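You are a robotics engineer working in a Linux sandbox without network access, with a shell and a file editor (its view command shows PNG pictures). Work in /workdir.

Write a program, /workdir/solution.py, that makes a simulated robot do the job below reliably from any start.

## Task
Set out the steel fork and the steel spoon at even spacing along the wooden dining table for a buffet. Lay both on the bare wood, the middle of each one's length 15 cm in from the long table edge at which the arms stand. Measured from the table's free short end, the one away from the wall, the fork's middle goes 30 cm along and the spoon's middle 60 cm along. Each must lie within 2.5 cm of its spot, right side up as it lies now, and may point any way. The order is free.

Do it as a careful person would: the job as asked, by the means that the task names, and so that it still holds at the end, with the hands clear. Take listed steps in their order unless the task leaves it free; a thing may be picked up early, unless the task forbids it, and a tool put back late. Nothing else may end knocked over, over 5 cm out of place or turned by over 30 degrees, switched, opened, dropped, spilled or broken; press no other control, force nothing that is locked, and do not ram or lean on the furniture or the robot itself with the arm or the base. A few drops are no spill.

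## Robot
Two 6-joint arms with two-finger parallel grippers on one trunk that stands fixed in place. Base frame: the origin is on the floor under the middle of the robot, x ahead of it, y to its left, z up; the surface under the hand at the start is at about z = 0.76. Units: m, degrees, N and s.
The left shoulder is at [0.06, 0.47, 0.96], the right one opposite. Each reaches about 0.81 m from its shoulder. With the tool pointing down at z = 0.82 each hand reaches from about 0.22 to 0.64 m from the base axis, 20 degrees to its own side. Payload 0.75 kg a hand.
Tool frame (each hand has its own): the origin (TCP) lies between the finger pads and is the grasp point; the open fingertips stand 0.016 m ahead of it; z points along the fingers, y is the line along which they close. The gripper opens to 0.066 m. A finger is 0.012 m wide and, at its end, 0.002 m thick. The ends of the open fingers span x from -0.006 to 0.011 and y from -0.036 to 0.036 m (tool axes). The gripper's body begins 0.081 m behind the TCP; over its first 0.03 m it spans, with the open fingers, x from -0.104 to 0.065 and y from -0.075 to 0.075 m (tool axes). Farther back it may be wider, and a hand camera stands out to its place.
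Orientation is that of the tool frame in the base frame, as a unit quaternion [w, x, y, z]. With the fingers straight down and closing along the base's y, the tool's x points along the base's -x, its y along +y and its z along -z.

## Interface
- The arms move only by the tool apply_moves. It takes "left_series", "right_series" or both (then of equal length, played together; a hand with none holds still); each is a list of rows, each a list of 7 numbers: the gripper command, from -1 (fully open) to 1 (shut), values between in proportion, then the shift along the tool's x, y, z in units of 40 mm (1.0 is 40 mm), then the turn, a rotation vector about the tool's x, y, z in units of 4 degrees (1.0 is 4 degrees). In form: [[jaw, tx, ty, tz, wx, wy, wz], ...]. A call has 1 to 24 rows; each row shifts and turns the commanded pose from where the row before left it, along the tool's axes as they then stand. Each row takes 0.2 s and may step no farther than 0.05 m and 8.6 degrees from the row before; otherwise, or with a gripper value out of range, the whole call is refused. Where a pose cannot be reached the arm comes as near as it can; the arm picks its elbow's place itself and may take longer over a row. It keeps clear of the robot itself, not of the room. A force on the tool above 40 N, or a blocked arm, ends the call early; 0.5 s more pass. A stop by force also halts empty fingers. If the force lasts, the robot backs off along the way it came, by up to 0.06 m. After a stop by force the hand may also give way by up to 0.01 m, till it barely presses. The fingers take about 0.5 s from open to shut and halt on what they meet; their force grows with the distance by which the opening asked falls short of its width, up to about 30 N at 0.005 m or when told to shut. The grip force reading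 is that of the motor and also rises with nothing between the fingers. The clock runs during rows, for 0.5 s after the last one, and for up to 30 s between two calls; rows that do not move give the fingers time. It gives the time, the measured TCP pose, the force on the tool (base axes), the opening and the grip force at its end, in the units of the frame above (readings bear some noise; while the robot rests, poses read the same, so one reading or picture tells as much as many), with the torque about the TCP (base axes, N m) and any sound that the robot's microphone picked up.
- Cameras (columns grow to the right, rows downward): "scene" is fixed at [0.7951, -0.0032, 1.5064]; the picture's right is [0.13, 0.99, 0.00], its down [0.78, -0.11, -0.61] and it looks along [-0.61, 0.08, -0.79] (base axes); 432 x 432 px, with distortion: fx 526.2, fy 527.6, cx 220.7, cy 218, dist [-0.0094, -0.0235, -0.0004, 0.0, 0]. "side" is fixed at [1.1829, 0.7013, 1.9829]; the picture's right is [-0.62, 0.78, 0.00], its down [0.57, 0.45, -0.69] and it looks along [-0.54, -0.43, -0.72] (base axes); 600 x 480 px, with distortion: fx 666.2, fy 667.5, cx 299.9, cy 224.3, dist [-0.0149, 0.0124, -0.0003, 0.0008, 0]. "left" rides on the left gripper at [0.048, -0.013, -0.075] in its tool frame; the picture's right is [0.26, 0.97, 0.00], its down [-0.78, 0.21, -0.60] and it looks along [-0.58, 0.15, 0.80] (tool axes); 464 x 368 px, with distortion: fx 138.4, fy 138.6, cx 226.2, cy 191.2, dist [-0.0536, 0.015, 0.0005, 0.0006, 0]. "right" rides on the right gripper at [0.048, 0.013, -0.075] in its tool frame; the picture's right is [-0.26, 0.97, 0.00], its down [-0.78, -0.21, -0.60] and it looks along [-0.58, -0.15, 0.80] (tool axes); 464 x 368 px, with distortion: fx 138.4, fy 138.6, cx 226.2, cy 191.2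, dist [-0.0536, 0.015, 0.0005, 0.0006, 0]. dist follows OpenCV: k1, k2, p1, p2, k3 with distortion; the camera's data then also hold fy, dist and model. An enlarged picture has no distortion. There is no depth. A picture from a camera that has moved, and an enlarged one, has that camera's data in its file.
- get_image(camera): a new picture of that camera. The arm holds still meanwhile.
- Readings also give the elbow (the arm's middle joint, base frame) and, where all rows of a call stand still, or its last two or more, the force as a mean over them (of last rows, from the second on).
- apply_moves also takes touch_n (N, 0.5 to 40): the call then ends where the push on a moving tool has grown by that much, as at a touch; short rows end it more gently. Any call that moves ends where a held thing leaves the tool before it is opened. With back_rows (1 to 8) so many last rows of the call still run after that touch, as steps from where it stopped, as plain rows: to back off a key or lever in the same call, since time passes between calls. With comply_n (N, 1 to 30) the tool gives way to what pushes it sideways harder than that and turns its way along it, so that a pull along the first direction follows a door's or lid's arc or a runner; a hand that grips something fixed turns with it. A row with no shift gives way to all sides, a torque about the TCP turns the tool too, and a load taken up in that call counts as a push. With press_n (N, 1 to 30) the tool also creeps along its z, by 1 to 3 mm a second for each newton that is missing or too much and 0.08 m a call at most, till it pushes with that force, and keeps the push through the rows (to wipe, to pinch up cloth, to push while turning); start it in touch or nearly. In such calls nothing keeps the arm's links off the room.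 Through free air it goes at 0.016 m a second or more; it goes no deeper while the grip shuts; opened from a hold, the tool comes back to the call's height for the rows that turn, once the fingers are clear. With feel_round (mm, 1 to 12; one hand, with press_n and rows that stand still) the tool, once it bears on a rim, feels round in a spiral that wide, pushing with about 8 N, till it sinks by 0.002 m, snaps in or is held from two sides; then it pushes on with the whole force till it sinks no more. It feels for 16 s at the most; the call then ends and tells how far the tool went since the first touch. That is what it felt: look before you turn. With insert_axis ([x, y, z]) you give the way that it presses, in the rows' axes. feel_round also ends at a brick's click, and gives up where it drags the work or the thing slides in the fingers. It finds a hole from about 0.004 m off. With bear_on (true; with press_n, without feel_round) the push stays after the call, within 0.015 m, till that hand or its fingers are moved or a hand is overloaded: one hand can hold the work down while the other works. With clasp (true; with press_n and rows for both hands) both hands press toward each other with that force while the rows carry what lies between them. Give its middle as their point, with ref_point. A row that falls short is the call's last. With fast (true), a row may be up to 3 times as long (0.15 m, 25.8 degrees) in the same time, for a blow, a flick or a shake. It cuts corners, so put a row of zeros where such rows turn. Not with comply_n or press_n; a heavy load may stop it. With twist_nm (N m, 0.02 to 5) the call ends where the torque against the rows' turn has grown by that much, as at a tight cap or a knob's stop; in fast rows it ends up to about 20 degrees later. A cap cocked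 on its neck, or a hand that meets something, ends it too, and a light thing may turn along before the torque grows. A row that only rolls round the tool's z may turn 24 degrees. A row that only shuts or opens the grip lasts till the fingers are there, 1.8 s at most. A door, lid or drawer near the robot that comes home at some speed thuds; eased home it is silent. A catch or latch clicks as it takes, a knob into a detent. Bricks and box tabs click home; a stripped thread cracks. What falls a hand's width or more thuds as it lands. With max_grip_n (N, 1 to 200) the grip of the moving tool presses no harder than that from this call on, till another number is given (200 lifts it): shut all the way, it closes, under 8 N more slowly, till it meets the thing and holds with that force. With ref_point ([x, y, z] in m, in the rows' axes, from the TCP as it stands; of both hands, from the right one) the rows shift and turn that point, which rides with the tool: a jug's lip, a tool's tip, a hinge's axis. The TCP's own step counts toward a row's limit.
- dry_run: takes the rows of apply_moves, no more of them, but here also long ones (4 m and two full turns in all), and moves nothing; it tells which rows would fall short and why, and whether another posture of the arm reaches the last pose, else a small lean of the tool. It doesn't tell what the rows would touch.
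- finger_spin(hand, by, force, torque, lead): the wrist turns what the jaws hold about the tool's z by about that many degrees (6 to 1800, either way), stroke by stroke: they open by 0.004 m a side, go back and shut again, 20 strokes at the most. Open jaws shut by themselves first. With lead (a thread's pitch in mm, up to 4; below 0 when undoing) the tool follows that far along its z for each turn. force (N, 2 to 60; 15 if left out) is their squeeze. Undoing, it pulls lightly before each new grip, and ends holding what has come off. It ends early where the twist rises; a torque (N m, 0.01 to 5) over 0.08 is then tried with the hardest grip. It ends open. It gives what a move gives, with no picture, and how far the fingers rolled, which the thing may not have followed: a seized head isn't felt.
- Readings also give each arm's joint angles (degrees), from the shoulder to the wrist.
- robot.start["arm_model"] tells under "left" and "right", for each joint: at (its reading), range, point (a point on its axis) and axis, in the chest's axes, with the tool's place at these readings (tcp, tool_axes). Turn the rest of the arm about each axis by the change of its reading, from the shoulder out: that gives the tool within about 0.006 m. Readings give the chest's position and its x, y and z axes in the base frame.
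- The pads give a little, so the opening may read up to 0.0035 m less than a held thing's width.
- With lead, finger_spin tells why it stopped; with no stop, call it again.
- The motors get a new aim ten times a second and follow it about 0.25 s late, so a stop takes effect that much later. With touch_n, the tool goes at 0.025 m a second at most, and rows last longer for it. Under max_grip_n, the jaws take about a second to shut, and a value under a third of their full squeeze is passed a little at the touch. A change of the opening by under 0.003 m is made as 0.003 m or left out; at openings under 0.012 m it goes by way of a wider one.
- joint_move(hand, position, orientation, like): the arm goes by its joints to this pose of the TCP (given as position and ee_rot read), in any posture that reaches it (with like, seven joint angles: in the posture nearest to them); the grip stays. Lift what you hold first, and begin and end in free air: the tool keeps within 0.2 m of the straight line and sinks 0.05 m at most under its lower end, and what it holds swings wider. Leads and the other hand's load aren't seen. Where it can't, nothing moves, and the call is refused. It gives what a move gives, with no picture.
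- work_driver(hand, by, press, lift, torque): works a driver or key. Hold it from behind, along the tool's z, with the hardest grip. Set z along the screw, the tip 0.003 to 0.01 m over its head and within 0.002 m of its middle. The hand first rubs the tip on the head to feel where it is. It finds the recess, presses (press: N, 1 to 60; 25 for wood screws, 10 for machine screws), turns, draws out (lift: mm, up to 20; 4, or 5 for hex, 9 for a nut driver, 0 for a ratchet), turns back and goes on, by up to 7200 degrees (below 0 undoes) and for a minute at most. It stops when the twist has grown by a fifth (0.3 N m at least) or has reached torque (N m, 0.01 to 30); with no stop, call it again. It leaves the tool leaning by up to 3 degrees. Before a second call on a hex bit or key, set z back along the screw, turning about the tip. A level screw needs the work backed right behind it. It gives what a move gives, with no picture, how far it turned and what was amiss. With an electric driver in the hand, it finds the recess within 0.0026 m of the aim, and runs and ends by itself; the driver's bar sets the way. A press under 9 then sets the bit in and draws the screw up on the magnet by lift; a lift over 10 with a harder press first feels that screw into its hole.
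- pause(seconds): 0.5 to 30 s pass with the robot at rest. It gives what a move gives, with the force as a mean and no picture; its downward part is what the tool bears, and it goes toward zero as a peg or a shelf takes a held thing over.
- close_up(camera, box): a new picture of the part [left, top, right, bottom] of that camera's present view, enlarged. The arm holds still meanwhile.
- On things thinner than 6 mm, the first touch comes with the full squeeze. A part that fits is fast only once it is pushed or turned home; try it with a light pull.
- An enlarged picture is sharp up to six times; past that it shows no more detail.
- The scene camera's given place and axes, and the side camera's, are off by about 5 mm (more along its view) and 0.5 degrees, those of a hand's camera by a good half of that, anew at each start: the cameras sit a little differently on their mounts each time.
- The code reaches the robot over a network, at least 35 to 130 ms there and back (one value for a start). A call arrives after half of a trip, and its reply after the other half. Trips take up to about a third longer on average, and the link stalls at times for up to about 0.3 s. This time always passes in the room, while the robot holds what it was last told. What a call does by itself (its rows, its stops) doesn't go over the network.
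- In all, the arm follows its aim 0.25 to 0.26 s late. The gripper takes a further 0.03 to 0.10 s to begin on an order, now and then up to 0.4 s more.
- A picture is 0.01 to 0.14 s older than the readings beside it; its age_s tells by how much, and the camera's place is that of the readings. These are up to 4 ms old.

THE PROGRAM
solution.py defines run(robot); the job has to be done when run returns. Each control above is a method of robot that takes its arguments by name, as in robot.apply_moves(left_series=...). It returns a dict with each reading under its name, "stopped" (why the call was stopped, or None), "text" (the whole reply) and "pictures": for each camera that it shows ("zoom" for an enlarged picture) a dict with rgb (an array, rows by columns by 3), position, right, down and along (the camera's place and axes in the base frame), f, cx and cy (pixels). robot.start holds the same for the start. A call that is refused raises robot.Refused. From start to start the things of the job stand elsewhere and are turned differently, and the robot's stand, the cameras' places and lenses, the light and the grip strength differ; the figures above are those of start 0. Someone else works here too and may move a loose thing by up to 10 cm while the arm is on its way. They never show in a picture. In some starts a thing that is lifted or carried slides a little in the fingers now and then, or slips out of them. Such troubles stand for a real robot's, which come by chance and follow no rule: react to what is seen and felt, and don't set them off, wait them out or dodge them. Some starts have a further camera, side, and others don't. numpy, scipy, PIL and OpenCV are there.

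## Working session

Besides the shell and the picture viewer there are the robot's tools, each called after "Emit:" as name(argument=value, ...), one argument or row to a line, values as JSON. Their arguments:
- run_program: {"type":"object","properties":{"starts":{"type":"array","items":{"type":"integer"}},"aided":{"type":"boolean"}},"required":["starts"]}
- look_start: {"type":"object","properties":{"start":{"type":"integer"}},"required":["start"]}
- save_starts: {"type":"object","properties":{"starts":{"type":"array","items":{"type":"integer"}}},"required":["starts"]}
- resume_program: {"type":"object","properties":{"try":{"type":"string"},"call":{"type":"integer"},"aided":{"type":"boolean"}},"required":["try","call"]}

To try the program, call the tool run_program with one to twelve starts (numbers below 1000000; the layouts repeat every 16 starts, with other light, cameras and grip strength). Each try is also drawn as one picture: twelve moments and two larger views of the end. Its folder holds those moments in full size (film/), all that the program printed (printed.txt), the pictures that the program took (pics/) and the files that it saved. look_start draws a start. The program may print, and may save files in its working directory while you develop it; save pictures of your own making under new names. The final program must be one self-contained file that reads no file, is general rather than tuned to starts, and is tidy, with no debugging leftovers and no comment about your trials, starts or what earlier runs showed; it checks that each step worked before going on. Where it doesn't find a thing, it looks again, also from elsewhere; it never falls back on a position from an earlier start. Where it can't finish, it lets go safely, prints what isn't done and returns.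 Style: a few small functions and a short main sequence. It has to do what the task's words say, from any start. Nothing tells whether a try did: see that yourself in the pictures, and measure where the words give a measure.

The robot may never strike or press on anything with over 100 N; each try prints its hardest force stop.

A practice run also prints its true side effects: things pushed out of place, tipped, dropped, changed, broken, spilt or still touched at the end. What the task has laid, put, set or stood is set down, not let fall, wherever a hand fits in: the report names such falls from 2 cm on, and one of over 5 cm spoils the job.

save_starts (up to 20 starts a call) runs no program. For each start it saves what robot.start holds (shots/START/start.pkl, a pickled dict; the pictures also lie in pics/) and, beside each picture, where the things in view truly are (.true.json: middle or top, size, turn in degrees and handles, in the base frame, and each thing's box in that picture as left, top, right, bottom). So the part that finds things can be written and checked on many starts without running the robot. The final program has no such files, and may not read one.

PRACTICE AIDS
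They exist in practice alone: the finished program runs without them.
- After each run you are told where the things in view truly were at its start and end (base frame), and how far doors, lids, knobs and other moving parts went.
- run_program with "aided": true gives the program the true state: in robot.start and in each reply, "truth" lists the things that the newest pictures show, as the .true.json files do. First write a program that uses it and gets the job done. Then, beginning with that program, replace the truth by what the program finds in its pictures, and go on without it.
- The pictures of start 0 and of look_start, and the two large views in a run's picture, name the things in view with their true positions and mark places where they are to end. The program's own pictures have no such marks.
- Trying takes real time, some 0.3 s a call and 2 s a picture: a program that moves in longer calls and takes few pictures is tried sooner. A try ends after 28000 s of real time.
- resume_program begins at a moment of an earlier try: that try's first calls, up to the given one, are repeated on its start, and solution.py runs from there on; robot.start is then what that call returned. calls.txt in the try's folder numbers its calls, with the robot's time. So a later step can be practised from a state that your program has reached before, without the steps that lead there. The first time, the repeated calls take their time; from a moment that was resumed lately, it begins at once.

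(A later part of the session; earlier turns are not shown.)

View /workdir/runs/003_start5/pics/000_scene.png

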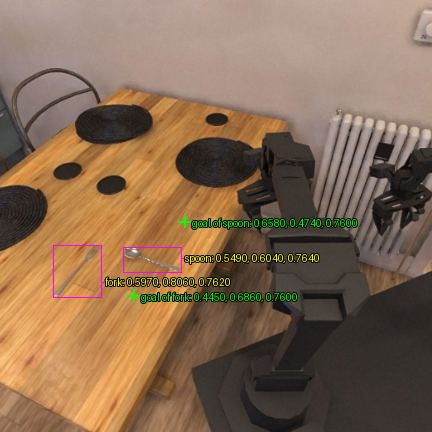

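```bash
cd /workdir; cat > solution.py <<'E'
import numpy as np, pickle, time
from scipy.spatial.transform import Rotation as Rot
Z=0.76
LOG=[]
def unit(a): return np.array([np.cos(a),np.sin(a),0])
def down(yaw): return Rot.from_euler('z',yaw)*Rot.from_euler('y',np.pi)
class Arm:
    def __init__(s,robot,h):
        s.robot,s.h,s.r=robot,h,robot.start; s.jaw=-1; s.p,s.R=s.read()
        s.sh=np.array(robot.start['arm_model'][h]['point'][1])+robot.start['chest position']
    def read(s):
        q=s.r[s.h+'_ee_rot']; return np.array(s.r[s.h+'_position']), Rot.from_quat([q[1],q[2],q[3],q[0]])
    def show(s,tag):
        p,R=s.read(); r=s.r;h=s.h
        print(h,tag,'t',r['t'],p,'err',np.round((p-s.p)*1000),np.round((R*s.R.inv()).as_rotvec(degrees=True),1),'F',r[h+'_ft_force'],'w',r[h+'_grip_width'],r[h+'_gripper_force'],r[h+'_joint angles'],(r['stopped'] or '')[:200])
    def move(s,p,R=None,jaw=None,step=0.03,tag='',**kw):
        R=s.R if R is None else R
        if jaw is not None: s.jaw=jaw
        p=np.array(p); d=p-s.p; w=(s.R.inv()*R).as_rotvec()
        n=int(max(1,np.ceil(np.linalg.norm(d)/step),np.ceil(np.degrees(np.linalg.norm(w))/7)))
        rows=[[s.jaw,*((s.R*Rot.from_rotvec(w*i/n)).inv().apply(d/n)/0.04),*(np.degrees(w)/n/4)] for i in range(n)]
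        p0=s.p
        for k in range(0,n,24):
            s.r=s.robot.apply_moves(**{s.h+'_series':[[float(v) for v in r] for r in rows[k:k+24]]},**kw)
            if s.r['stopped']: break
        s.p,s.R=p,R
        if s.r['stopped']:
            u=d/max(1e-9,np.linalg.norm(d)); s.p=p0+u*((s.read()[0]-p0)@u)
        s.show(tag)
    def lean(s,p,lim=0.595):
        d=np.array(p)-s.sh; r=np.hypot(d[0],d[1]); rad=np.array([d[0],d[1],0])/r
        for a in np.radians(np.arange(0,45,0.5)):
            if np.hypot(r-0.2*np.sin(a),d[2]+0.2*np.cos(a))<=lim: break
        return Rot.from_rotvec(np.cross(rad,[0,0,1])*a)
    def look(s,tag,cams=None):
        for c in cams or [s.h]:
            r=s.robot.get_image(camera=c); LOG.append(dict(tag=tag,cam=c,pic=r['pictures'][c],truth=r.get('truth'),hand=s.h,read=s.r[s.h+'_position'],rot=s.r[s.h+'_ee_rot'],cmd=(s.p,s.R.as_matrix())))
        return r
def run(robot):
    T={t['name']:t for t in robot.start['truth']}
    for c,p in robot.start['pictures'].items(): LOG.append(dict(tag='start',cam=c,pic=p,truth=robot.start['truth']))
    tb=T['dining table']; al=unit(np.radians(tb['yaw'])); inn=np.cross([0,0,1],al); corner=np.array(tb['top'])-0.67*al-0.45*inn
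    arms=[Arm(robot,'left'),Arm(robot,'right')]
    ya=np.arctan2(inn[1],inn[0])
    home={a.h:(a.p,a.R) for a in arms}
    def best(*ps): return min(arms,key=lambda a:max(np.linalg.norm((p-a.sh)[:2]) for p in ps))
    def park(a):
        a.move([a.p[0],a.p[1],max(a.p[2],1.0)],tag='up'); 
        a.move([0.33,a.sh[1]*0.9,1.08],down(0),tag='park')
    for a in arms: park(a)
    arms[0].look('parked',['scene'])
    for s_ in (0.2,0.55):
        p=corner+s_*al+0.13*inn+[0,0,0.34]
        a=best(p); a.move(p,a.lean(p)*down(ya+np.radians(-15 if a.h=='left' else 15)),tag='survey'); a.look('survey')
        park(a)
    for name,s_ in (('fork',0.3),('spoon',0.6)):
      goal=corner+s_*al+0.15*inn
      for att in range(3):
        r=arms[0].look('far',['scene']); T.update({t['name']:t for t in r['truth']})
        c=np.array(T[name]['centre']); c[2]=Z
        if np.linalg.norm(c-goal)<0.015: break
        a=best(c,goal)
        for hgt in (0.15,0.05):
            c=np.array(T[name]['centre']); c[2]=Z
            az=np.arctan2(*(c-a.sh)[1::-1]); yaw=np.radians(T[name]['yaw']); yaw=az+(yaw-az+np.pi/2)%np.pi-np.pi/2
            p=c+[0,0,hgt+0.016]; a.move(p,a.lean(p)*down(yaw),jaw=-1,tag='hover'); r=a.look('hover%.2f '%hgt+name); T.update({t['name']:t for t in r['truth']}); print(T[name])
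        c=np.array(T[name]['centre']); c[2]=Z
        L=a.lean(c+[0,0,0.016]); R=L*down(yaw); print('lean',np.degrees(L.magnitude()))
        tip=R.apply([0,0,0.016])
        a.move(c-tip+[0,0,0.02],R,jaw=0,tag='low')
        a.move(c-tip-[0,0,0.03],step=0.004,touch_n=4,tag='touch')
        a.move(a.p-[0,0,0.008],tag='press'); a.look('down '+name)
        a.move(a.p,jaw=1,tag='shut'); a.look('shut '+name)
        a.move(a.p+[0,0,0.045],step=0.015,tag='lift'); r=a.look('lift '+name,[a.h,'scene']); print([t for t in r['truth'] if t['name']==name])
        if a.r[a.h+'_grip_width']>0.002:
            a.move(goal-tip+[0,0,0.03],step=0.02,tag='carry'); r=a.look('carry '+name,[a.h,'scene']); print([t for t in r['truth'] if t['name']==name])
            a.move(goal-tip-[0,0,0.03],step=0.004,touch_n=3,tag='set')
        a.move(a.p,jaw=0,tag='open')
        p=a.p+[0,0,0.16]; a.move(p,a.lean(p)*down(yaw),tag='rise'); a.move(a.p,jaw=-1); r=a.look('after '+name); print('goal',goal,[t for t in r['truth'] if t['name']==name])
        park(a)
    pickle.dump(LOG,open('log.pkl','wb'))
E
```

```text
(no output)
```

Emit:
run_program(
  starts=[0,5],
  aided=true,
)

```text
start 0: the program ran to its end; ended at 136 s after 141 calls; force stops 0; side effects: none; picture: runs/005_start0/film.png
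truly, at the start (base frame, m): fork middle [0.485, 0.207, 0.762], turned -90.0 degrees; dining table top [0.7, -0.2, 0.76], turned -90.0 degrees; spoon middle [0.361, -0.038, 0.764], turned 0.0 degrees; coaster middle [0.72, -0.2, 0.763], turned -90.0 degrees; place mat middle [0.43, -0.48, 0.764], turned -90.0 degrees
truly, at the end (base frame, m): fork middle [0.401, 0.172, 0.762], turned -89.0 degrees; dining table top [0.7, -0.2, 0.76], turned -90.0 degrees; spoon middle [0.399, -0.128, 0.764], turned -2.0 degrees; place mat middle [0.43, -0.48, 0.764], turned -90.0 degrees
3 0.1 [55.0, 44.7, 0.0, 69.4, 0.4, 65.7, 54.5] 
right touch t 121.8 [ 0.3617 -0.0363  0.7742] err [1. 2. 0.] [0.6 0.  0.2] F [0.5, 2.6, 0.4] w 0.0333 1.0 [55.1, 48.0, 0.0, 70.3, 0.4, 61.2, 54.6] stopped in row 11 (right hand): the force on the tool changed by as much as was asked; the commanded pose now lies on the row's line, as far along as the tool got
right press t 122.5 [ 0.3618 -0.036   0.7742] err [1. 2. 8.] [0.7 0.  0.2] F [0.8, 1.4, 9.6] w 0.0337 2.2 [55.0, 48.0, 0.0, 70.4, 0.5, 61.1, 54.6] 
right shut t 123.5 [ 0.3622 -0.0364  0.774 ] err [1. 2. 8.] [0.6 0.  0.1] F [-8.8, -13.9, 5.7] w 0.0129 29.9 [55.0, 48.0, 0.0, 70.3, 0.4, 61.2, 54.6] 
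right lift t 124.9 [ 0.3582 -0.0418  0.7953] err [ -3.  -4. -16.] [-1.   1.   0.1] F [-0.7, -3.2, -9.5] w 0.0129 29.4 [55.0, 45.9, 0.0, 70.0, 0.3, 65.5, 54.7] 
[{'name': 'spoon', 'centre': [0.357, -0.043, 0.785], 'size': [0.185, 0.036, 0.008], 'yaw': -1.0, 'tilt': 1, 'foot_top_z': [0.78, 0.79]}]
right carry t 126.7 [ 0.3968 -0.1301  0.7936] err [ -3.  -0. -12.] [-0.3  0.9  0.2] F [14.0, 14.3, -5.9] w 0.0129 29.8 [45.1, 38.1, 0.0, 85.5, 0.5, 57.3, 44.6] 
[{'name': 'spoon', 'centre': [0.396, -0.131, 0.783], 'size': [0.185, 0.036, 0.008], 'yaw': -2.0, 'tilt': 1, 'foot_top_z': [0.778, 0.787]}]
right set t 128.7 [ 0.4002 -0.127   0.7934] err [0. 3. 0.] [ 0.7 -0.1  0.2] F [-2.6, -3.2, -0.5] w 0.0129 29.9 [45.1, 38.0, 0.0, 85.7, 0.6, 55.8, 44.5] stopped in row 6 (right hand): the force on the tool changed by as much as was asked; the commanded pose now lies on the row's line, as far along as the tool got
right open t 129.6 [ 0.3993 -0.1273  0.7932] err [-1.  3. -0.] [0.6 0.2 0.2] F [-6.8, -4.9, -0.3] w 0.033 0.0 [45.0, 38.0, 0.0, 85.7, 0.7, 56.0, 44.4] 
right rise t 131.4 [ 0.3966 -0.1306  0.9364] err [ -3.  -1. -17.] [-0.5  1.5  0.5] F [-2.9, -1.4, -8.3] w 0.033 0.0 [44.9, 27.1, 0.0, 75.2, 0.8, 79.1, 44.3] 
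right  t 132.3 [ 0.3965 -0.1306  0.9372] err [ -3.  -1. -16.] [-0.3  1.5  0.5] F [-0.9, 0.7, -7.7] w 0.066 0.1 [44.9, 27.0, 0.0, 75.1, 0.8, 79.2, 44.3] 
goal [ 0.4  -0.13  0.76] [{'name': 'spoon', 'centre': [0.399, -0.128, 0.764], 'size': [0.185, 0.036, 0.008], 'yaw': -2.0, 'tilt': 0, 'foot_top_z': [0.76, 0.767]}]
right up t 133.3 [ 0.3988 -0.13    0.9822] err [ -1.  -0. -18.] [-0.3  1.3  0.6] F [-3.2, -1.1, -8.8] w 0.066 0.0 [44.8, 26.0, 0.0, 68.2, 0.7, 87.0, 44.2] 
right park t 136.1 [ 0.3338 -0.4219  1.0733] err [ 4.  1. -7.] [1.4 0.2 0.5] F [12.2, 1.9, 5.8] w 0.066 0.1 [9.0, -15.4, 0.0, 103.9, 1.4, 91.5, 8.4]

start 5: the program ran to its end; ended at 128 s after 118 calls; force stops 0; side effects: none; picture: runs/005_start5/film.png
truly, at the start (base frame, m): fork middle [0.597, 0.806, 0.762], turned -45.0 degrees; dining table top [0.919, 0.636, 0.76], turned -45.0 degrees; spoon middle [0.549, 0.604, 0.764], turned 45.0 degrees
truly, at the end (base frame, m): fork middle [0.597, 0.806, 0.762], turned -45.0 degrees; dining table top [0.919, 0.636, 0.76], turned -45.0 degrees; spoon middle [0.658, 0.47, 0.764], turned 44.0 degrees; radiator valve knob middle [0.556, -0.606, 0.88], turned to 0.0 degrees (shut 0.0, open 240.0); thermostat dial middle [0.76, -0.449, 1.2], turned to 70.0 degrees (shut 0.0, open 210.0)
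truly, parts that move: thermostat dial turns from 0 (shut) to 210 (open) degrees: 70 at the start, 70 to 70 on the way, 70 at the end; radiator valve knob turns from 0 (shut) to 240 (open) degrees: 0 at the start, 0 to 0 on the way, 0 at the end
[-15.2, 41.2, 0.0, 76.2, -0.1, 60.3, 29.8] 
left touch t 111.3 [0.5595 0.6058 0.7778] err [10.  2.  0.] [ 0.8 -2.3  0.2] F [-3.4, 0.4, 1.8] w 0.0331 0.1 [-15.1, 44.4, 0.0, 76.8, -0.3, 56.4, 30.1] stopped in row 11 (left hand): the force on the tool changed by as much as was asked; the commanded pose now lies on the row's line, as far along as the tool got
left press t 112.2 [0.5601 0.6059 0.7779] err [11.  2.  8.] [ 0.9 -2.5  0.2] F [-9.1, -3.1, 9.0] w 0.0331 1.1 [-15.1, 44.4, 0.0, 76.8, -0.3, 56.2, 30.2] 
left shut t 113.4 [0.5611 0.6059 0.7776] err [12.  2.  8.] [ 0.9 -2.7  0.3] F [-6.4, -1.7, 5.9] w 0.0128 33.0 [-15.1, 44.4, 0.0, 76.7, -0.2, 55.9, 30.2] 
left lift t 115.0 [0.5524 0.6038 0.7994] err [  3.  -0. -15.] [ 0.3 -0.6  0.2] F [2.3, 1.2, -9.0] w 0.0128 32.7 [-15.1, 42.0, 0.0, 76.7, -0.1, 60.7, 30.1] 
[{'name': 'spoon', 'centre': [0.544, 0.597, 0.786], 'size': [0.185, 0.036, 0.008], 'yaw': 46.0, 'tilt': 1, 'foot_top_z': [0.78, 0.791]}]
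left carry t 117.7 [0.6679 0.4787 0.8144] err [11.  5.  8.] [ 0.9 -2.6  0.2] F [-32.2, 0.6, 0.0] w 0.0128 32.9 [-0.5, 66.5, 0.0, 25.5, -0.9, 85.3, 44.6] 
[{'name': 'spoon', 'centre': [0.658, 0.471, 0.799], 'size': [0.185, 0.036, 0.008], 'yaw': 45.0, 'tilt': 1, 'foot_top_z': [0.795, 0.803]}]
left set t 119.5 [0.6674 0.478  0.805 ] err [10.  5.  0.] [ 0.9 -2.   0.2] F [-3.4, -0.1, -1.7] w 0.0128 32.9 [-0.4, 68.2, 0.0, 24.0, -0.9, 85.8, 44.8] stopped in row 4 (left hand): the force on the tool changed by as much as was asked; the commanded pose now lies on the row's line, as far along as the tool got
left open t 120.5 [0.6673 0.478  0.805 ] err [10.  5.  0.] [ 1.3 -1.9  0.1] F [8.2, 0.0, -0.7] w 0.0328 0.1 [-0.3, 68.1, 0.0, 24.1, -1.2, 85.8, 44.8] 
left rise t 122.5 [0.6599 0.4742 0.9484] err [  3.   1. -17.] [ 1.1 -0.1 -0. ] F [1.7, 0.7, -7.7] w 0.0328 0.0 [0.0, 47.9, 0.0, 36.8, -1.1, 84.2, 44.8] 
left  t 123.5 [0.6607 0.4731 0.9533] err [  3.  -0. -12.] [ 1.2 -0.9 -0.1] F [38.4, 0.2, 6.6] w 0.0658 0.0 [0.1, 47.3, 0.0, 37.1, -1.2, 83.7, 44.9] 
goal [0.65737049 0.47336544 0.76      ] [{'name': 'spoon', 'centre': [0.658, 0.47, 0.764], 'size': [0.185, 0.036, 0.008], 'yaw': 44.0, 'tilt': 0, 'foot_top_z': [0.76, 0.767]}]
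left up t 124.7 [0.6583 0.473  1.0093] err [ 1. -0.  9.] [ 1.  -2.7  0.1] F [-28.3, 0.4, -8.4] w 0.0658 0.0 [0.1, 48.6, 0.0, 23.9, -1.2, 93.7, 44.8] 
left park t 127.7 [0.3326 0.4204 1.0697] err [  3.  -3. -10.] [ 1.4 -2.6  0.5] F [11.6, -2.1, 5.6] w 0.0658 0.2 [11.7, -17.1, 0.0, 106.1, -1.9, 88.7, 12.1]
```

```bash
cd /workdir; grep -v '^[\[{]' runs/005_start5/printed.txt | cut -c1-215 | sed -n 7,32p; echo; grep -v '^[\[{]' runs/005_start0/printed.txt | grep -E 'touch|shut|set|lift' | cut -c1-170
```

```text
left park t 14.1 [0.333  0.4236 1.079 ] err [ 3.  1. -1.] [-0.2  0.6  0.1] F [12.1, -1.5, 7.8] w 0.0661 0.0 [9.4, -15.1, 0.0, 102.5, 0.3, 93.2, 9.5] 
left survey t 16.7 [0.608  0.4914 1.0978] err [ 0. -3. -2.] [-0.5  0.6 -0.3] F [-26.4, -2.6, -14.6] w 0.0661 0.1 [-2.5, 34.4, 0.0, 32.8, 0.6, 97.4, 27.4] 
left up t 17.8 [0.609  0.4925 1.098 ] err [ 1. -2. -2.] [-0.5  0.3 -0.2] F [-28.6, -0.9, -15.4] w 0.0661 0.1 [-2.5, 34.7, 0.0, 32.3, 0.6, 97.5, 27.4] 
left park t 20.4 [0.3342 0.4226 1.0766] err [ 4. -0. -3.] [-0.3  0.5  0.6] F [12.7, -2.2, 5.3] w 0.0661 0.0 [9.5, -15.1, 0.0, 102.9, 0.4, 92.5, 10.0] 
left hover t 24.7 [0.5967 0.8025 0.9203] err [-0. -4. -6.] [-1.   0.6  0.1] F [-28.3, -18.5, -5.2] w 0.0661 0.0 [-31.9, 53.0, 0.0, 33.4, 0.5, 77.1, -76.8] 
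left hover t 26.4 [0.5948 0.8022 0.8214] err [-2. -4. -5.] [-0.9  0.5  0.1] F [-18.5, -11.0, 2.8] w 0.0661 0.0 [-32.0, 62.0, 0.0, 34.0, 0.5, 72.9, -77.1] 
lean 11.5
left low t 27.6 [0.5949 0.8021 0.7947] err [ 1. -2. -1.] [-0.6 -0.3  0.1] F [6.6, 3.9, 5.7] w 0.0331 0.0 [-32.0, 63.2, 0.0, 36.7, 0.5, 68.7, -77.1] 
left touch t 28.9 [0.5939 0.8016 0.7872] err [-0. -3.  0.] [-0.7  0.2  0.1] F [2.5, 0.6, -1.0] w 0.0331 0.0 [-32.0, 63.9, 0.0, 36.8, 0.5, 68.4, -77.1] stopped in row 3 (left hand): the force on the tool changed by a
left press t 29.8 [0.5952 0.8024 0.7861] err [ 1. -2.  7.] [-0.3 -0.3  0. ] F [11.4, 6.1, 1.9] w 0.0331 0.3 [-32.0, 63.8, 0.0, 37.1, 0.5, 67.5, -77.1] 
left shut t 31.0 [0.5954 0.8022 0.7859] err [ 1. -2.  7.] [-0.5 -0.4  0.1] F [-5.6, -3.4, 0.8] w 0.0 26.0 [-32.0, 63.8, 0.0, 37.1, 0.6, 67.5, -77.1] 
left lift t 32.6 [0.5889 0.7983 0.8069] err [ -5.  -6. -17.] [-1.7  1.6 -0. ] F [-4.4, -2.4, -7.6] w 0.0 25.7 [-32.0, 62.5, 0.0, 35.6, 0.6, 72.7, -77.1] 
left open t 33.9 [0.5894 0.7989 0.8089] err [ -5.  -5. -15.] [-1.6  1.5  0. ] F [-6.0, -2.9, -7.5] w 0.0331 0.1 [-32.0, 62.4, 0.0, 35.3, 0.5, 73.0, -77.1] 
left rise t 35.8 [0.594  0.8019 0.967 ] err [ -0.  -2. -17.] [-1.6  1.7 -0.1] F [-2.2, -2.5, -9.7] w 0.0331 0.0 [-32.0, 48.5, 0.0, 33.6, 0.5, 78.2, -77.1] 
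left  t 36.9 [0.5948 0.8028 0.9722] err [  1.  -2. -12.] [-1.4  1.1 -0.2] F [26.0, 15.9, 4.0] w 0.0661 0.0 [-32.1, 48.2, 0.0, 33.3, 0.6, 78.0, -77.2] 
goal [0.44523846 0.68549747 0.76      ] [{'name': 'fork', 'centre': [0.597, 0.806, 0.762], 'size': [0.19, 0.024, 0.004], 'yaw': -45.0, 'tilt': 0, 'foot_top_z': [0.76, 0.763]}]
left up t 38.0 [0.5936 0.8026 0.9986] err [-1. -2. -1.] [-0.8  0.2 -0.1] F [-13.7, -9.6, -8.7] w 0.0661 0.1 [-32.1, 48.5, 0.0, 28.0, 0.6, 82.1, -77.2] 
left park t 41.8 [0.3307 0.4219 1.0859] err [ 1. -1.  6.] [ 0.7 -0.7  0.2] F [13.0, -2.3, 6.0] w 0.0661 0.1 [10.6, -16.2, 0.0, 102.2, -0.8, 93.5, 10.8] 
left hover t 46.0 [0.5968 0.8029 0.9365] err [-0. -3. 11.] [-0.3 -0.1  0.2] F [-27.3, -16.7, -6.8] w 0.0661 0.0 [-31.9, 51.9, 0.0, 32.6, 0.2, 78.0, -76.6] 
left hover t 47.7 [0.5972 0.8031 0.8369] err [ 0. -3. 11.] [-0.5 -0.1  0.3] F [-27.4, -17.7, 0.7] w 0.0661 0.0 [-31.9, 61.2, 0.0, 32.6, 0.3, 74.3, -76.7] 
lean 11.5
left low t 48.9 [0.5985 0.8037 0.8124] err [ 4. -1. 17.] [ 0.1 -1.   0.3] F [8.0, 4.8, 4.5] w 0.0331 0.1 [-31.9, 62.2, 0.0, 35.4, 0.5, 70.0, -76.8] 
left touch t 49.9 [0.5972 0.8029 0.8071] err [ 3. -1.  0.] [-0.1 -0.7  0.3] F [-18.4, -11.8, -2.5] w 0.0331 0.0 [-31.9, 62.3, 0.0, 36.1, 0.4, 69.5, -76.8] stopped in row 2 (left hand): the force on the tool changed 
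left press t 50.8 [0.599  0.8039 0.8077] err [ 5. -0.  9.] [ 0.3 -1.2  0.2] F [0.7, 1.0, 2.0] w 0.0331 0.1 [-31.9, 62.3, 0.0, 36.1, 0.4, 68.9, -76.8] 
left shut t 52.0 [0.5994 0.8038 0.8075] err [ 5. -1.  8.] [ 0.2 -1.4  0.3] F [8.7, 6.2, 2.1] w 0.0 25.8 [-31.9, 62.3, 0.0, 36.2, 0.5, 68.7, -76.7] 
left lift t 53.6 [0.5937 0.8006 0.8242] err [ -1.  -4. -20.] [-1.2  0.7  0.3] F [-3.0, -2.6, -8.2] w 0.0 26.0 [-31.9, 62.2, 0.0, 32.8, 0.5, 74.6, -76.8] 

left touch t 25.2 [0.4854 0.2039 0.7848] err [ 0. -3.  0.] [-0.1 -0.2 -0.2] F [1.8, -2.1, -2.3] w 0.033 0.1 [32.0, 42.2, 0.0, 79.5, 0.0, 58.0, -58.1] stopped in row 6 (le
left shut t 26.9 [0.4849 0.2041 0.784 ] err [-0. -3.  7.] [-0.2 -0.1 -0.2] F [-13.2, 7.1, 2.3] w 0.0 23.7 [32.0, 42.2, 0.0, 79.7, 0.1, 57.9, -58.4] 
left lift t 28.3 [0.479  0.2085 0.8089] err [ -6.   2. -13.] [ 0.9  1.7 -0. ] F [1.2, -0.6, -9.9] w 0.0 23.3 [31.9, 39.7, 0.0, 79.0, 0.1, 63.2, -58.2] 
left touch t 42.7 [0.4856 0.2067 0.8043] err [ 1. -0.  0.] [-0.2  0.   0.3] F [0.9, -0.7, -2.1] w 0.033 0.1 [31.7, 40.1, 0.0, 79.3, 0.1, 60.5, -58.1] stopped in row 3 (le
left shut t 44.4 [0.4862 0.206  0.8041] err [ 1. -1.  8.] [-0.3 -0.3  0.3] F [4.3, -2.3, 3.6] w 0.0 23.6 [31.7, 40.1, 0.0, 79.4, 0.1, 60.2, -58.1] 
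left lift t 45.8 [0.4811 0.2089 0.827 ] err [ -4.   2. -14.] [0.8 1.6 0.2] F [0.2, -0.1, -10.0] w 0.0 23.5 [31.7, 38.2, 0.0, 77.9, 0.1, 65.7, -58.1] 
left touch t 61.6 [0.4851 0.2052 0.7762] err [ 0. -2.  0.] [-0.2 -0.1 -0.2] F [3.2, -3.0, -4.6] w 0.033 0.1 [31.9, 42.9, 0.0, 80.0, 0.2, 56.8, -58.5] stopped in row 10 (l
left shut t 63.4 [0.4849 0.2055 0.7761] err [-0. -2.  8.] [-0.3 -0.2 -0.2] F [2.8, -1.6, 1.9] w 0.0133 29.4 [31.8, 42.9, 0.0, 80.0, 0.1, 56.9, -58.3] 
left lift t 64.8 [0.4784 0.2093 0.8002] err [ -7.   2. -13.] [ 0.9  1.7 -0.2] F [1.0, -1.9, -10.0] w 0.0133 29.8 [31.9, 40.4, 0.0, 79.6, 0.2, 61.9, -58.4] 
left set t 68.0 [0.4012 0.17   0.799 ] err [ 1. -0.  0.] [ 0.2  0.2 -0. ] F [0.3, 0.3, -0.8] w 0.0133 29.8 [41.3, 33.3, 0.0, 93.3, -0.1, 53.6, -48.7] stopped in row 5 (le
right touch t 83.2 [ 0.3575 -0.038   0.7826] err [-4.  0.  0.] [-0.5  0.6  0.2] F [-2.0, -2.7, -2.3] w 0.033 0.0 [55.4, 47.2, 0.0, 70.1, 0.3, 63.5, 55.0] stopped in row 6
right shut t 85.1 [ 0.3581 -0.0371  0.7827] err [-3.  1.  8.] [-0.2  0.5  0.1] F [-5.1, -8.1, 1.4] w 0.0 24.0 [55.4, 47.2, 0.0, 70.1, 0.3, 63.1, 55.0] 
right lift t 86.5 [ 0.3542 -0.0436  0.8073] err [ -7.  -6. -12.] [-1.9  1.7  0.2] F [-2.6, -4.3, -7.6] w 0.0 23.6 [55.3, 44.9, 0.0, 69.5, 0.3, 68.3, 54.9] 
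right touch t 101.8 [ 0.3598 -0.0372  0.7964] err [-1.  1.  0.] [-0.   0.6  0.2] F [5.3, 7.1, -2.5] w 0.033 0.1 [55.1, 46.0, 0.0, 69.5, 0.6, 64.9, 54.6] stopped in row 5 
right shut t 103.5 [ 0.3595 -0.0376  0.7951] err [-2.  0.  7.] [-0.   0.6  0.2] F [6.0, 8.4, 3.0] w 0.0 24.0 [55.1, 46.0, 0.0, 69.8, 0.6, 64.6, 54.6] 
right lift t 104.9 [ 0.3565 -0.0418  0.8204] err [ -5.  -4. -13.] [-2.1  1.8  0.2] F [-1.9, -4.7, -8.7] w 0.0 23.7 [55.1, 44.3, 0.0, 67.8, 0.4, 70.6, 54.7] 
right touch t 121.8 [ 0.3617 -0.0363  0.7742] err [1. 2. 0.] [0.6 0.  0.2] F [0.5, 2.6, 0.4] w 0.0333 1.0 [55.1, 48.0, 0.0, 70.3, 0.4, 61.2, 54.6] stopped in row 11 (righ
right shut t 123.5 [ 0.3622 -0.0364  0.774 ] err [1. 2. 8.] [0.6 0.  0.1] F [-8.8, -13.9, 5.7] w 0.0129 29.9 [55.0, 48.0, 0.0, 70.3, 0.4, 61.2, 54.6] 
right lift t 124.9 [ 0.3582 -0.0418  0.7953] err [ -3.  -4. -16.] [-1.   1.   0.1] F [-0.7, -3.2, -9.5] w 0.0129 29.4 [55.0, 45.9, 0.0, 70.0, 0.3, 65.5, 54.7] 
right set t 128.7 [ 0.4002 -0.127   0.7934] err [0. 3. 0.] [ 0.7 -0.1  0.2] F [-2.6, -3.2, -0.5] w 0.0129 29.9 [45.1, 38.0, 0.0, 85.7, 0.6, 55.8, 44.5] stopped in row 6 (
```

```bash
cd /workdir; python3 - <<'E'
s=open('solution.py').read()
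s=s.replace("""        a.move(c-tip-[0,0,0.03],step=0.004,touch_n=4,tag='touch')
        a.move(a.p-[0,0,0.008],tag='press'); a.look('down '+name)
""","""        a.land(c-tip); a.look('down '+name)
""")
s=s.replace("a.move(goal-tip-[0,0,0.03],step=0.004,touch_n=3,tag='set')","a.land(goal-tip)")
s=s.replace("""    def lean(s,p,lim=0.595):""","""    def land(s,p):
        s.move(p-[0,0,0.004],step=0.006,tag='land')
        for i in range(8):
            z=s.read()[0][2]; s.move(s.p-[0,0,0.005],tag='probe')
            if z-s.read()[0][2]<0.0012 and s.read()[0][2]-s.p[2]>0.008: break
    def lean(s,p,lim=0.59):""")
s=s.replace("a.move(a.p+[0,0,0.045],step=0.015,tag='lift')","a.move(c-tip+[0,0,0.04],step=0.015,tag='lift')")
open('solution.py','w').write(s)
E
```

```text
(no output)
```

Emit:
run_program(
  starts=[5,9],
  aided=true,
)

```text
start 5: the program ran to its end; ended at 122 s after 111 calls; force stops 1, the hardest at 40 N; side effects: none; picture: runs/006_start5/film.png
truly, at the start (base frame, m): fork middle [0.597, 0.806, 0.762], turned -45.0 degrees; dining table top [0.919, 0.636, 0.76], turned -45.0 degrees; spoon middle [0.549, 0.604, 0.764], turned 45.0 degrees
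truly, at the end (base frame, m): fork middle [0.629, 0.834, 0.762], turned -57.0 degrees; dining table top [0.919, 0.636, 0.76], turned -45.0 degrees; spoon middle [0.657, 0.472, 0.764], turned 45.0 degrees; radiator valve knob middle [0.556, -0.606, 0.88], turned to 0.0 degrees (shut 0.0, open 240.0); thermostat dial middle [0.76, -0.449, 1.2], turned to 70.0 degrees (shut 0.0, open 210.0)
truly, parts that move: thermostat dial turns from 0 (shut) to 210 (open) degrees: 70 at the start, 70 to 70 on the way, 70 at the end; radiator valve knob turns from 0 (shut) to 240 (open) degrees: 0 at the start, 0 to 0 on the way, 0 at the end
 w 0.0128 33.1 [-15.8, 44.0, 0.0, 77.7, -0.2, 57.0, 29.6] 
left lift t 104.0 [0.543  0.6038 0.8139] err [-6. -0. -2.] [-0.3  1.6  0.1] F [-4.7, -0.8, -9.4] w 0.0128 33.2 [-15.5, 40.4, 0.0, 76.6, 0.0, 64.7, 29.6] 
[{'name': 'spoon', 'centre': [0.538, 0.6, 0.801], 'size': [0.185, 0.036, 0.008], 'yaw': 45.0, 'tilt': 1, 'foot_top_z': [0.795, 0.807]}]
left carry t 106.7 [0.6581 0.4763 0.8247] err [ 1.  3. 19.] [ 0.3 -0.5  0. ] F [-33.1, -0.1, -1.1] w 0.0128 32.7 [-0.5, 64.8, 0.0, 27.0, -0.3, 87.7, 44.5] 
[{'name': 'spoon', 'centre': [0.652, 0.472, 0.811], 'size': [0.185, 0.036, 0.008], 'yaw': 44.0, 'tilt': 4, 'foot_top_z': [0.802, 0.821]}]
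left land t 108.9 [0.6597 0.4756 0.7927] err [ 2.  2. 21.] [ 0.3 -0.7  0. ] F [-13.3, 0.7, 3.6] w 0.0128 33.7 [-0.4, 66.6, 0.0, 29.5, -0.3, 83.2, 44.6] 
left probe t 109.9 [0.6599 0.4753 0.7883] err [ 3.  2. 21.] [ 0.4 -0.8  0. ] F [-15.3, 0.6, 3.1] w 0.0128 33.0 [-0.4, 67.0, 0.0, 29.5, -0.3, 82.8, 44.6] 
left probe t 110.8 [0.6614 0.4754 0.7855] err [ 4.  2. 23.] [ 0.3 -1.1  0. ] F [4.7, 0.0, 4.4] w 0.0128 33.0 [-0.4, 67.2, 0.0, 29.6, -0.3, 82.0, 44.6] 
left probe t 111.6 [0.6613 0.4757 0.7809] err [ 4.  2. 24.] [ 0.4 -1.   0. ] F [-6.6, -0.8, 4.8] w 0.0128 33.3 [-0.4, 67.7, 0.0, 29.6, -0.4, 81.7, 44.6] 
left probe t 112.5 [0.6618 0.4756 0.7771] err [ 4.  2. 25.] [ 0.5 -1.2  0. ] F [-8.0, 0.1, 7.4] w 0.0128 32.8 [-0.4, 68.1, 0.0, 29.6, -0.4, 81.2, 44.6] 
left probe t 113.3 [0.6628 0.4756 0.7771] err [ 5.  2. 30.] [ 0.5 -1.4  0. ] F [-5.4, 0.9, 9.6] w 0.0128 32.8 [-0.4, 68.1, 0.0, 29.7, -0.4, 80.8, 44.6] 
left open t 114.4 [0.6658 0.4717 0.7776] err [ 8. -2. 31.] [ 0.1 -2.3 -0.2] F [-3.9, -0.7, 7.5] w 0.0322 0.0 [-0.2, 68.1, 0.0, 29.5, 0.0, 80.2, 44.6] 
left rise t 116.3 [0.6555 0.4726 0.9011] err [-2. -1. -6.] [ 0.4  1.9 -0. ] F [-0.8, -1.1, -7.9] w 0.0328 0.0 [-0.1, 53.2, 0.0, 35.2, -0.4, 85.9, 44.8] 
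left  t 117.3 [0.6562 0.4729 0.9069] err [-1. -0. -0.] [ 0.4  1.1 -0.1] F [38.6, -0.3, 2.3] w 0.0658 0.1 [-0.1, 52.5, 0.0, 35.7, -0.5, 85.4, 44.8] 
goal [0.65737049 0.47336544 0.76      ] [{'name': 'spoon', 'centre': [0.657, 0.472, 0.764], 'size': [0.185, 0.036, 0.008], 'yaw': 45.0, 'tilt': 0, 'foot_top_z': [0.76, 0.767]}]
left up t 118.7 [0.6575 0.4725 0.9796] err [  0.  -1. -20.] [ 0.5 -1.8  0.1] F [-5.2, 0.6, 2.1] w 0.0658 0.1 [-0.1, 55.6, 0.0, 15.8, -0.5, 99.4, 44.7] 
left park t 121.9 [0.3306 0.4229 1.0476] err [  1.  -0. -32.] [ 0.3 -1.   0.3] F [12.3, -1.4, 4.6] w 0.0658 0.1 [10.3, -16.5, 0.0, 109.8, -0.6, 85.8, 10.7]

start 9: the program ran to its end; ended at 71 s after 69 calls; force stops 1, the hardest at 40 N; side effects: none; picture: runs/006_start9/film.png
truly, at the start (base frame, m): fork middle [0.492, 0.051, 0.762], turned -90.0 degrees; dining table top [0.7, -0.2, 0.76], turned -90.0 degrees; spoon middle [0.34, 0.013, 0.764], turned 0.0 degrees; place mat middle [0.43, -0.48, 0.764], turned -90.0 degrees
truly, at the end (base frame, m): fork middle [0.406, 0.167, 0.762], turned -82.0 degrees; dining table top [0.7, -0.2, 0.76], turned -90.0 degrees; spoon middle [0.4, -0.132, 0.764], turned 3.0 degrees; place mat middle [0.43, -0.48, 0.764], turned -90.0 degrees
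] w 0.0328 0.0 [59.9, 54.5, 0.0, 56.6, 0.0, 68.1, 59.6] 
right probe t 54.3 [0.3418 0.0163 0.7774] err [ 2.  3. 15.] [ 0.9 -0.3  0.3] F [0.8, 2.9, 14.9] w 0.0316 0.0 [59.9, 54.5, 0.0, 56.6, 0.1, 67.9, 59.5] 
right shut t 55.3 [0.3413 0.0187 0.7775] err [ 1.  6. 15.] [ 1.1 -0.7 -0.1] F [-8.1, -12.9, 10.3] w 0.0132 22.2 [60.1, 54.6, 0.0, 56.5, 0.0, 67.5, 60.2] 
right lift t 56.8 [0.3361 0.0065 0.7946] err [ -4.  -6. -21.] [-2.3  1.  -0. ] F [-2.9, -2.8, -8.3] w 0.0129 22.3 [60.0, 53.2, 0.0, 55.8, -0.2, 73.5, 60.0] 
[{'name': 'spoon', 'centre': [0.334, 0.0, 0.782], 'size': [0.185, 0.036, 0.008], 'yaw': 3.0, 'tilt': 3, 'foot_top_z': [0.776, 0.787]}]
right carry t 59.2 [ 0.3971 -0.132   0.7938] err [ -3.  -2. -12.] [-1.1  1.3 -0. ] F [14.5, 14.5, -6.1] w 0.0129 22.4 [45.1, 38.3, 0.0, 85.0, 0.0, 58.4, 45.1] 
[{'name': 'spoon', 'centre': [0.394, -0.137, 0.781], 'size': [0.185, 0.036, 0.008], 'yaw': 3.0, 'tilt': 2, 'foot_top_z': [0.775, 0.788]}]
right land t 61.2 [ 0.4021 -0.1271  0.7788] err [2. 3. 7.] [ 0.5 -0.5 -0.1] F [3.7, 2.9, 4.1] w 0.0129 22.1 [45.1, 39.8, 0.0, 85.6, 0.0, 54.0, 45.1] 
right probe t 62.0 [ 0.4023 -0.1267  0.7768] err [ 2.  3. 10.] [ 0.5 -0.5  0. ] F [0.7, 2.7, 10.4] w 0.0129 21.9 [45.1, 40.0, 0.0, 85.6, 0.1, 53.6, 45.0] 
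right probe t 62.8 [ 0.4031 -0.1259  0.7767] err [ 3.  4. 15.] [ 0.7 -0.7  0. ] F [-3.1, -3.1, 15.3] w 0.0129 22.4 [45.1, 40.1, 0.0, 85.6, 0.1, 53.3, 45.0] 
right open t 63.6 [ 0.4041 -0.1309  0.7769] err [ 4. -1. 15.] [ 0.1 -0.3  0.3] F [-1.9, -3.2, -0.1] w 0.0232 0.1 [44.6, 40.0, 0.0, 85.7, -0.1, 54.1, 44.4] stopped in row 1 (right hand): the force on the tool passed its limit at 40 N (the readings are from after the stop); the commanded pose is now the measured one
right rise t 65.4 [ 0.4001 -0.1328  0.9218] err [ 0. -3. -0.] [-0.7  0.7  0.1] F [-1.7, -2.6, -9.0] w 0.0333 0.0 [44.8, 27.7, 0.0, 77.1, 0.0, 76.2, 44.6] 
right  t 66.4 [ 0.3998 -0.1327  0.9245] err [-0. -3.  2.] [-0.6  0.5  0.1] F [7.2, 5.4, -3.2] w 0.0661 0.1 [44.8, 27.4, 0.0, 77.0, 0.0, 76.4, 44.7] 
goal [ 0.4  -0.13  0.76] [{'name': 'spoon', 'centre': [0.4, -0.132, 0.764], 'size': [0.185, 0.036, 0.008], 'yaw': 3.0, 'tilt': 0, 'foot_top_z': [0.76, 0.767]}]
right up t 67.7 [ 0.401  -0.1313  1.0001] err [ 1. -1.  0.] [-0.5  0.5  0.1] F [-0.8, -1.5, -7.7] w 0.0661 0.0 [44.8, 25.6, 0.0, 65.4, 0.0, 89.8, 44.7] 
right park t 70.5 [ 0.3325 -0.4233  1.09  ] err [ 3. -0. 10.] [ 1.3 -0.7  0.1] F [11.7, 3.2, 5.9] w 0.0661 0.1 [8.9, -16.0, 0.0, 101.3, 1.1, 93.9, 8.8]
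```

```bash
cd /workdir; sed -n 12,42p runs/006_start5/printed.txt | sed -e "s/'size.*'yaw'/yaw/" | cut -c1-230; echo;  sed -n 10,28p runs/006_start9/printed.txt | sed -e "s/'size.*'yaw'/yaw/" | cut -c1-230
```

```text
{'name': 'fork', 'centre': [0.597, 0.806, 0.762], yaw: -45.0, 'tilt': 0, 'foot_top_z': [0.76, 0.763]}
left hover t 26.2 [0.5943 0.8016 0.8204] err [-3. -4. -6.] [-1.2  0.3 -0.2] F [-24.6, -15.4, 2.2] w 0.0661 0.0 [-32.1, 59.6, 0.0, 39.0, 0.8, 68.8, -77.3] 
{'name': 'fork', 'centre': [0.597, 0.806, 0.762], yaw: -45.0, 'tilt': 0, 'foot_top_z': [0.76, 0.763]}
lean 13.000000000000002
left low t 27.4 [0.5942 0.8018 0.7951] err [ 0. -2. -0.] [-0.6 -0.3 -0.1] F [6.6, 4.9, 4.8] w 0.0331 0.0 [-32.1, 60.9, 0.0, 41.4, 0.7, 64.8, -77.3] 
left land t 29.1 [0.5948 0.8023 0.7807] err [ 1. -2.  9.] [-0.4 -0.4 -0. ] F [-9.8, -5.4, 15.0] w 0.0339 2.5 [-32.1, 62.3, 0.0, 41.5, 0.7, 63.2, -77.3] 
left probe t 29.9 [0.595  0.8026 0.7804] err [ 1. -1. 14.] [-0.5 -0.5 -0. ] F [-26.5, -15.9, 19.8] w 0.0342 3.9 [-32.1, 62.3, 0.0, 41.5, 0.7, 63.1, -77.3] 
left shut t 31.0 [0.5974 0.8038 0.7803] err [ 3. -0. 14.] [-0.4 -1.1 -0.1] F [-4.8, -2.9, -0.3] w 0.0244 0.0 [-32.1, 62.5, 0.0, 41.2, 0.9, 62.5, -77.5] stopped in row 1 (left hand): the force on the tool passed its limit at 40 N (
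left lift t 32.5 [0.5892 0.7993 0.8072] err [-5. -5. -8.] [-1.6  1.4 -0.2] F [-4.5, -2.1, -7.6] w 0.0 25.7 [-32.1, 60.4, 0.0, 39.8, 0.7, 68.8, -77.5] 
[{'name': 'fork', 'centre': [0.614, 0.822, 0.762], yaw: -49.0, 'tilt': 0, 'foot_top_z': [0.76, 0.763]}]
left open t 33.9 [0.5909 0.8003 0.8122] err [-3. -4. -3.] [-1.3  0.8 -0. ] F [18.9, 12.3, -5.1] w 0.0331 0.1 [-32.1, 59.8, 0.0, 40.1, 0.7, 68.4, -77.2] 
left rise t 35.7 [0.5934 0.8024 0.9678] err [-1. -2. -8.] [-1.5  1.2 -0.2] F [-3.7, -2.0, -7.6] w 0.0331 0.1 [-32.1, 46.9, 0.0, 36.6, 0.7, 75.7, -77.3] 
left  t 36.8 [0.5941 0.8034 0.973 ] err [ 0. -1. -3.] [-1.1  0.6 -0.1] F [13.3, 7.4, -1.5] w 0.0661 0.0 [-32.2, 46.6, 0.0, 36.5, 0.7, 75.5, -77.3] 
goal [0.44523846 0.68549747 0.76      ] [{'name': 'fork', 'centre': [0.614, 0.822, 0.762], yaw: -49.0, 'tilt': 0, 'foot_top_z': [0.76, 0.763]}]
left up t 37.8 [0.592  0.8029 1.0151] err [-2. -1. 15.] [-0.3 -0.7 -0.2] F [-23.7, -15.1, -9.0] w 0.0661 0.1 [-32.3, 47.0, 0.0, 28.0, 0.7, 82.1, -77.3] 
left park t 41.7 [0.3297 0.4219 1.0931] err [-0. -1. 13.] [ 0.7 -0.8  0. ] F [12.2, -1.6, 6.8] w 0.0661 0.1 [10.7, -16.3, 0.0, 100.9, -0.8, 94.8, 10.6] 
left hover t 46.1 [0.6126 0.8194 0.9452] err [-1. -3. 19.] [-0.2 -0.8  0.1] F [-26.5, -17.8, -6.6] w 0.0661 0.0 [-32.4, 49.5, 0.0, 37.7, 0.4, 66.9, -81.2] 
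{'name': 'fork', 'centre': [0.614, 0.822, 0.762], yaw: -49.0, 'tilt': 0, 'foot_top_z': [0.76, 0.763]}
left hover t 47.7 [0.6167 0.8214 0.8513] err [ 3. -1. 25.] [-0.  -1.4  0.2] F [5.4, 3.5, 4.7] w 0.0661 0.1 [-32.5, 58.0, 0.0, 38.0, 0.7, 62.2, -81.4] 
{'name': 'fork', 'centre': [0.614, 0.822, 0.762], yaw: -49.0, 'tilt': 0, 'foot_top_z': [0.76, 0.763]}
lean 19.499999999999996
left low t 48.9 [0.6136 0.8189 0.8211] err [ 4. -0. 26.] [-0.3 -1.4  0.2] F [6.4, 3.7, 5.2] w 0.0331 0.1 [-32.5, 59.6, 0.0, 40.4, 0.9, 59.4, -81.5] 
left land t 50.5 [0.6127 0.8183 0.7945] err [ 3. -1. 23.] [-0.2 -1.3  0.2] F [8.3, 4.6, 4.3] w 0.0331 0.0 [-32.5, 61.4, 0.0, 42.1, 0.9, 56.1, -81.5] 
left probe t 51.4 [0.6132 0.8184 0.7902] err [ 4. -1. 24.] [-0.2 -1.3  0.2] F [5.5, 3.5, 4.4] w 0.0331 0.1 [-32.5, 61.8, 0.0, 42.2, 0.9, 55.6, -81.5] 
left probe t 52.3 [0.6117 0.8175 0.783 ] err [ 2. -2. 22.] [-0.6 -0.9  0.3] F [-15.3, -9.0, 4.0] w 0.0331 0.0 [-32.5, 62.4, 0.0, 42.2, 1.0, 55.4, -81.6] 
left probe t 53.2 [0.6125 0.8181 0.7827] err [ 3. -1. 27.] [-0.4 -1.1  0.2] F [-24.6, -15.1, 9.0] w 0.0331 0.9 [-32.5, 62.5, 0.0, 42.1, 1.0, 55.1, -81.6] 
left shut t 54.4 [0.6133 0.8191 0.7795] err [ 4. -0. 23.] [-0.  -1.2  0.1] F [-5.1, -2.5, 5.1] w 0.0 23.7 [-32.4, 62.8, 0.0, 42.1, 0.8, 54.6, -81.5] 
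left lift t 56.0 [0.6045 0.8134 0.8041] err [ -5.  -6. -11.] [-1.6  1.2  0.1] F [-3.8, -2.9, -7.7] w 0.0 24.4 [-32.4, 60.3, 0.0, 41.7, 0.7, 60.4, -81.6] 
[{'name': 'fork', 'centre': [0.622, 0.829, 0.762], yaw: -53.0, 'tilt': 0, 'foot_top_z': [0.76, 0.763]}]
left open t 57.3 [0.6057 0.8135 0.8069] err [-4. -6. -8.] [-1.6  0.9  0.1] F [18.5, 11.4, -5.4] w 0.0331 0.1 [-32.4, 60.1, 0.0, 41.6, 0.9, 60.5, -81.6] 
left rise t 59.3 [0.6091 0.8181 0.9667] err [-0. -1. -8.] [-1.6  1.1 -0.2] F [26.3, 15.8, 2.2] w 0.0331 0.0 [-32.6, 48.4, 0.0, 35.6, 0.9, 69.9, -81.8] 

right park t 17.8 [ 0.3327 -0.4217  1.0775] err [ 3.  1. -3.] [0.9 0.5 0.2] F [11.8, 2.6, 5.3] w 0.0661 0.0 [9.4, -15.3, 0.0, 103.0, 1.0, 92.6, 9.2] 
left hover t 21.6 [0.4933 0.0528 0.9289] err [1. 2. 3.] [ 0.2 -0.2  0.3] F [-24.0, 23.0, -5.7] w 0.0661 0.1 [44.0, 49.1, 0.0, 38.2, -0.3, 82.4, -45.8] 
{'name': 'fork', 'centre': [0.492, 0.051, 0.762], yaw: -90.0, 'tilt': 0, 'foot_top_z': [0.76, 0.763]}
left hover t 23.1 [0.4928 0.0532 0.8292] err [1. 2. 3.] [ 0.4 -0.2  0.3] F [-22.1, 23.5, 0.8] w 0.0661 0.0 [44.1, 59.0, 0.0, 37.8, -0.5, 78.9, -45.7] 
{'name': 'fork', 'centre': [0.492, 0.051, 0.762], yaw: -90.0, 'tilt': 0, 'foot_top_z': [0.76, 0.763]}
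lean 3.500000000000001
left low t 24.2 [0.4929 0.0531 0.7989] err [2. 1. 3.] [ 0.3 -0.2  0.3] F [-23.7, 23.4, 1.0] w 0.033 0.0 [44.1, 62.2, 0.0, 37.2, -0.4, 77.3, -45.7] 
left land t 25.8 [0.494  0.0519 0.7774] err [3. 0. 5.] [ 0.2 -0.3  0.3] F [-8.4, 8.4, 4.5] w 0.033 0.1 [44.1, 64.4, 0.0, 36.9, -0.4, 75.2, -45.7] 
left probe t 26.6 [0.4948 0.0511 0.7741] err [ 4. -1.  7.] [ 0.1 -0.5  0.3] F [-2.7, 2.6, 6.4] w 0.0328 0.1 [44.1, 64.7, 0.0, 37.0, -0.4, 74.5, -45.6] 
left probe t 27.5 [0.4953 0.051  0.774 ] err [ 4. -1. 12.] [-0.  -0.6  0.4] F [-5.7, 5.3, 11.7] w 0.0322 0.0 [44.1, 64.7, 0.0, 37.0, -0.5, 74.4, -45.4] 
left shut t 28.6 [0.4985 0.0516 0.7739] err [ 7. -0. 12.] [-0.3 -1.1  0.1] F [-3.9, 5.6, 8.8] w 0.0134 22.2 [43.8, 64.8, 0.0, 36.9, -0.6, 73.8, -45.9] 
left lift t 30.1 [0.4878 0.0586 0.7878] err [ -3.   7. -28.] [2.1 1.9 0.2] F [-1.0, 2.1, -8.8] w 0.0134 21.7 [44.0, 63.9, 0.0, 35.9, -0.3, 79.5, -45.9] 
[{'name': 'fork', 'centre': [0.487, 0.059, 0.776], yaw: -84.0, 'tilt': 3, 'foot_top_z': [0.773, 0.78]}]
left carry t 32.4 [0.3983 0.1717 0.7936] err [ -1.   1. -12.] [1.2 1.  0. ] F [12.8, -12.4, -6.9] w 0.0134 21.9 [41.4, 32.4, 0.0, 96.5, -0.1, 49.3, -48.6] 
[{'name': 'fork', 'centre': [0.398, 0.172, 0.78], yaw: -82.0, 'tilt': 1, 'foot_top_z': [0.778, 0.783]}]
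left land t 34.4 [0.4033 0.1676 0.779 ] err [ 4. -3.  7.] [-0.4 -0.8 -0.1] F [3.5, -3.6, 5.6] w 0.0134 21.8 [41.4, 33.9, 0.0, 97.3, -0.1, 44.5, -48.7] 
left probe t 35.2 [0.4036 0.1677 0.775 ] err [ 4. -3.  8.] [-0.4 -0.8 -0.1] F [1.1, -2.1, 9.7] w 0.0134 21.5 [41.4, 34.4, 0.0, 97.3, -0.1, 44.0, -48.7] 
left probe t 36.0 [0.4043 0.1672 0.7752] err [ 5. -3. 13.] [-0.6 -1.   0.1] F [-3.7, 1.7, 16.8] w 0.0134 22.2 [41.4, 34.4, 0.0, 97.3, -0.1, 43.7, -48.7] 
left open t 37.0 [0.4096 0.1678 0.7755] err [10. -3. 14.] [-1.1 -1.8  0.2] F [1.6, 2.7, 12.0] w 0.0325 0.1 [40.9, 34.4, 0.0, 97.2, -0.3, 42.9, -48.8] 
```

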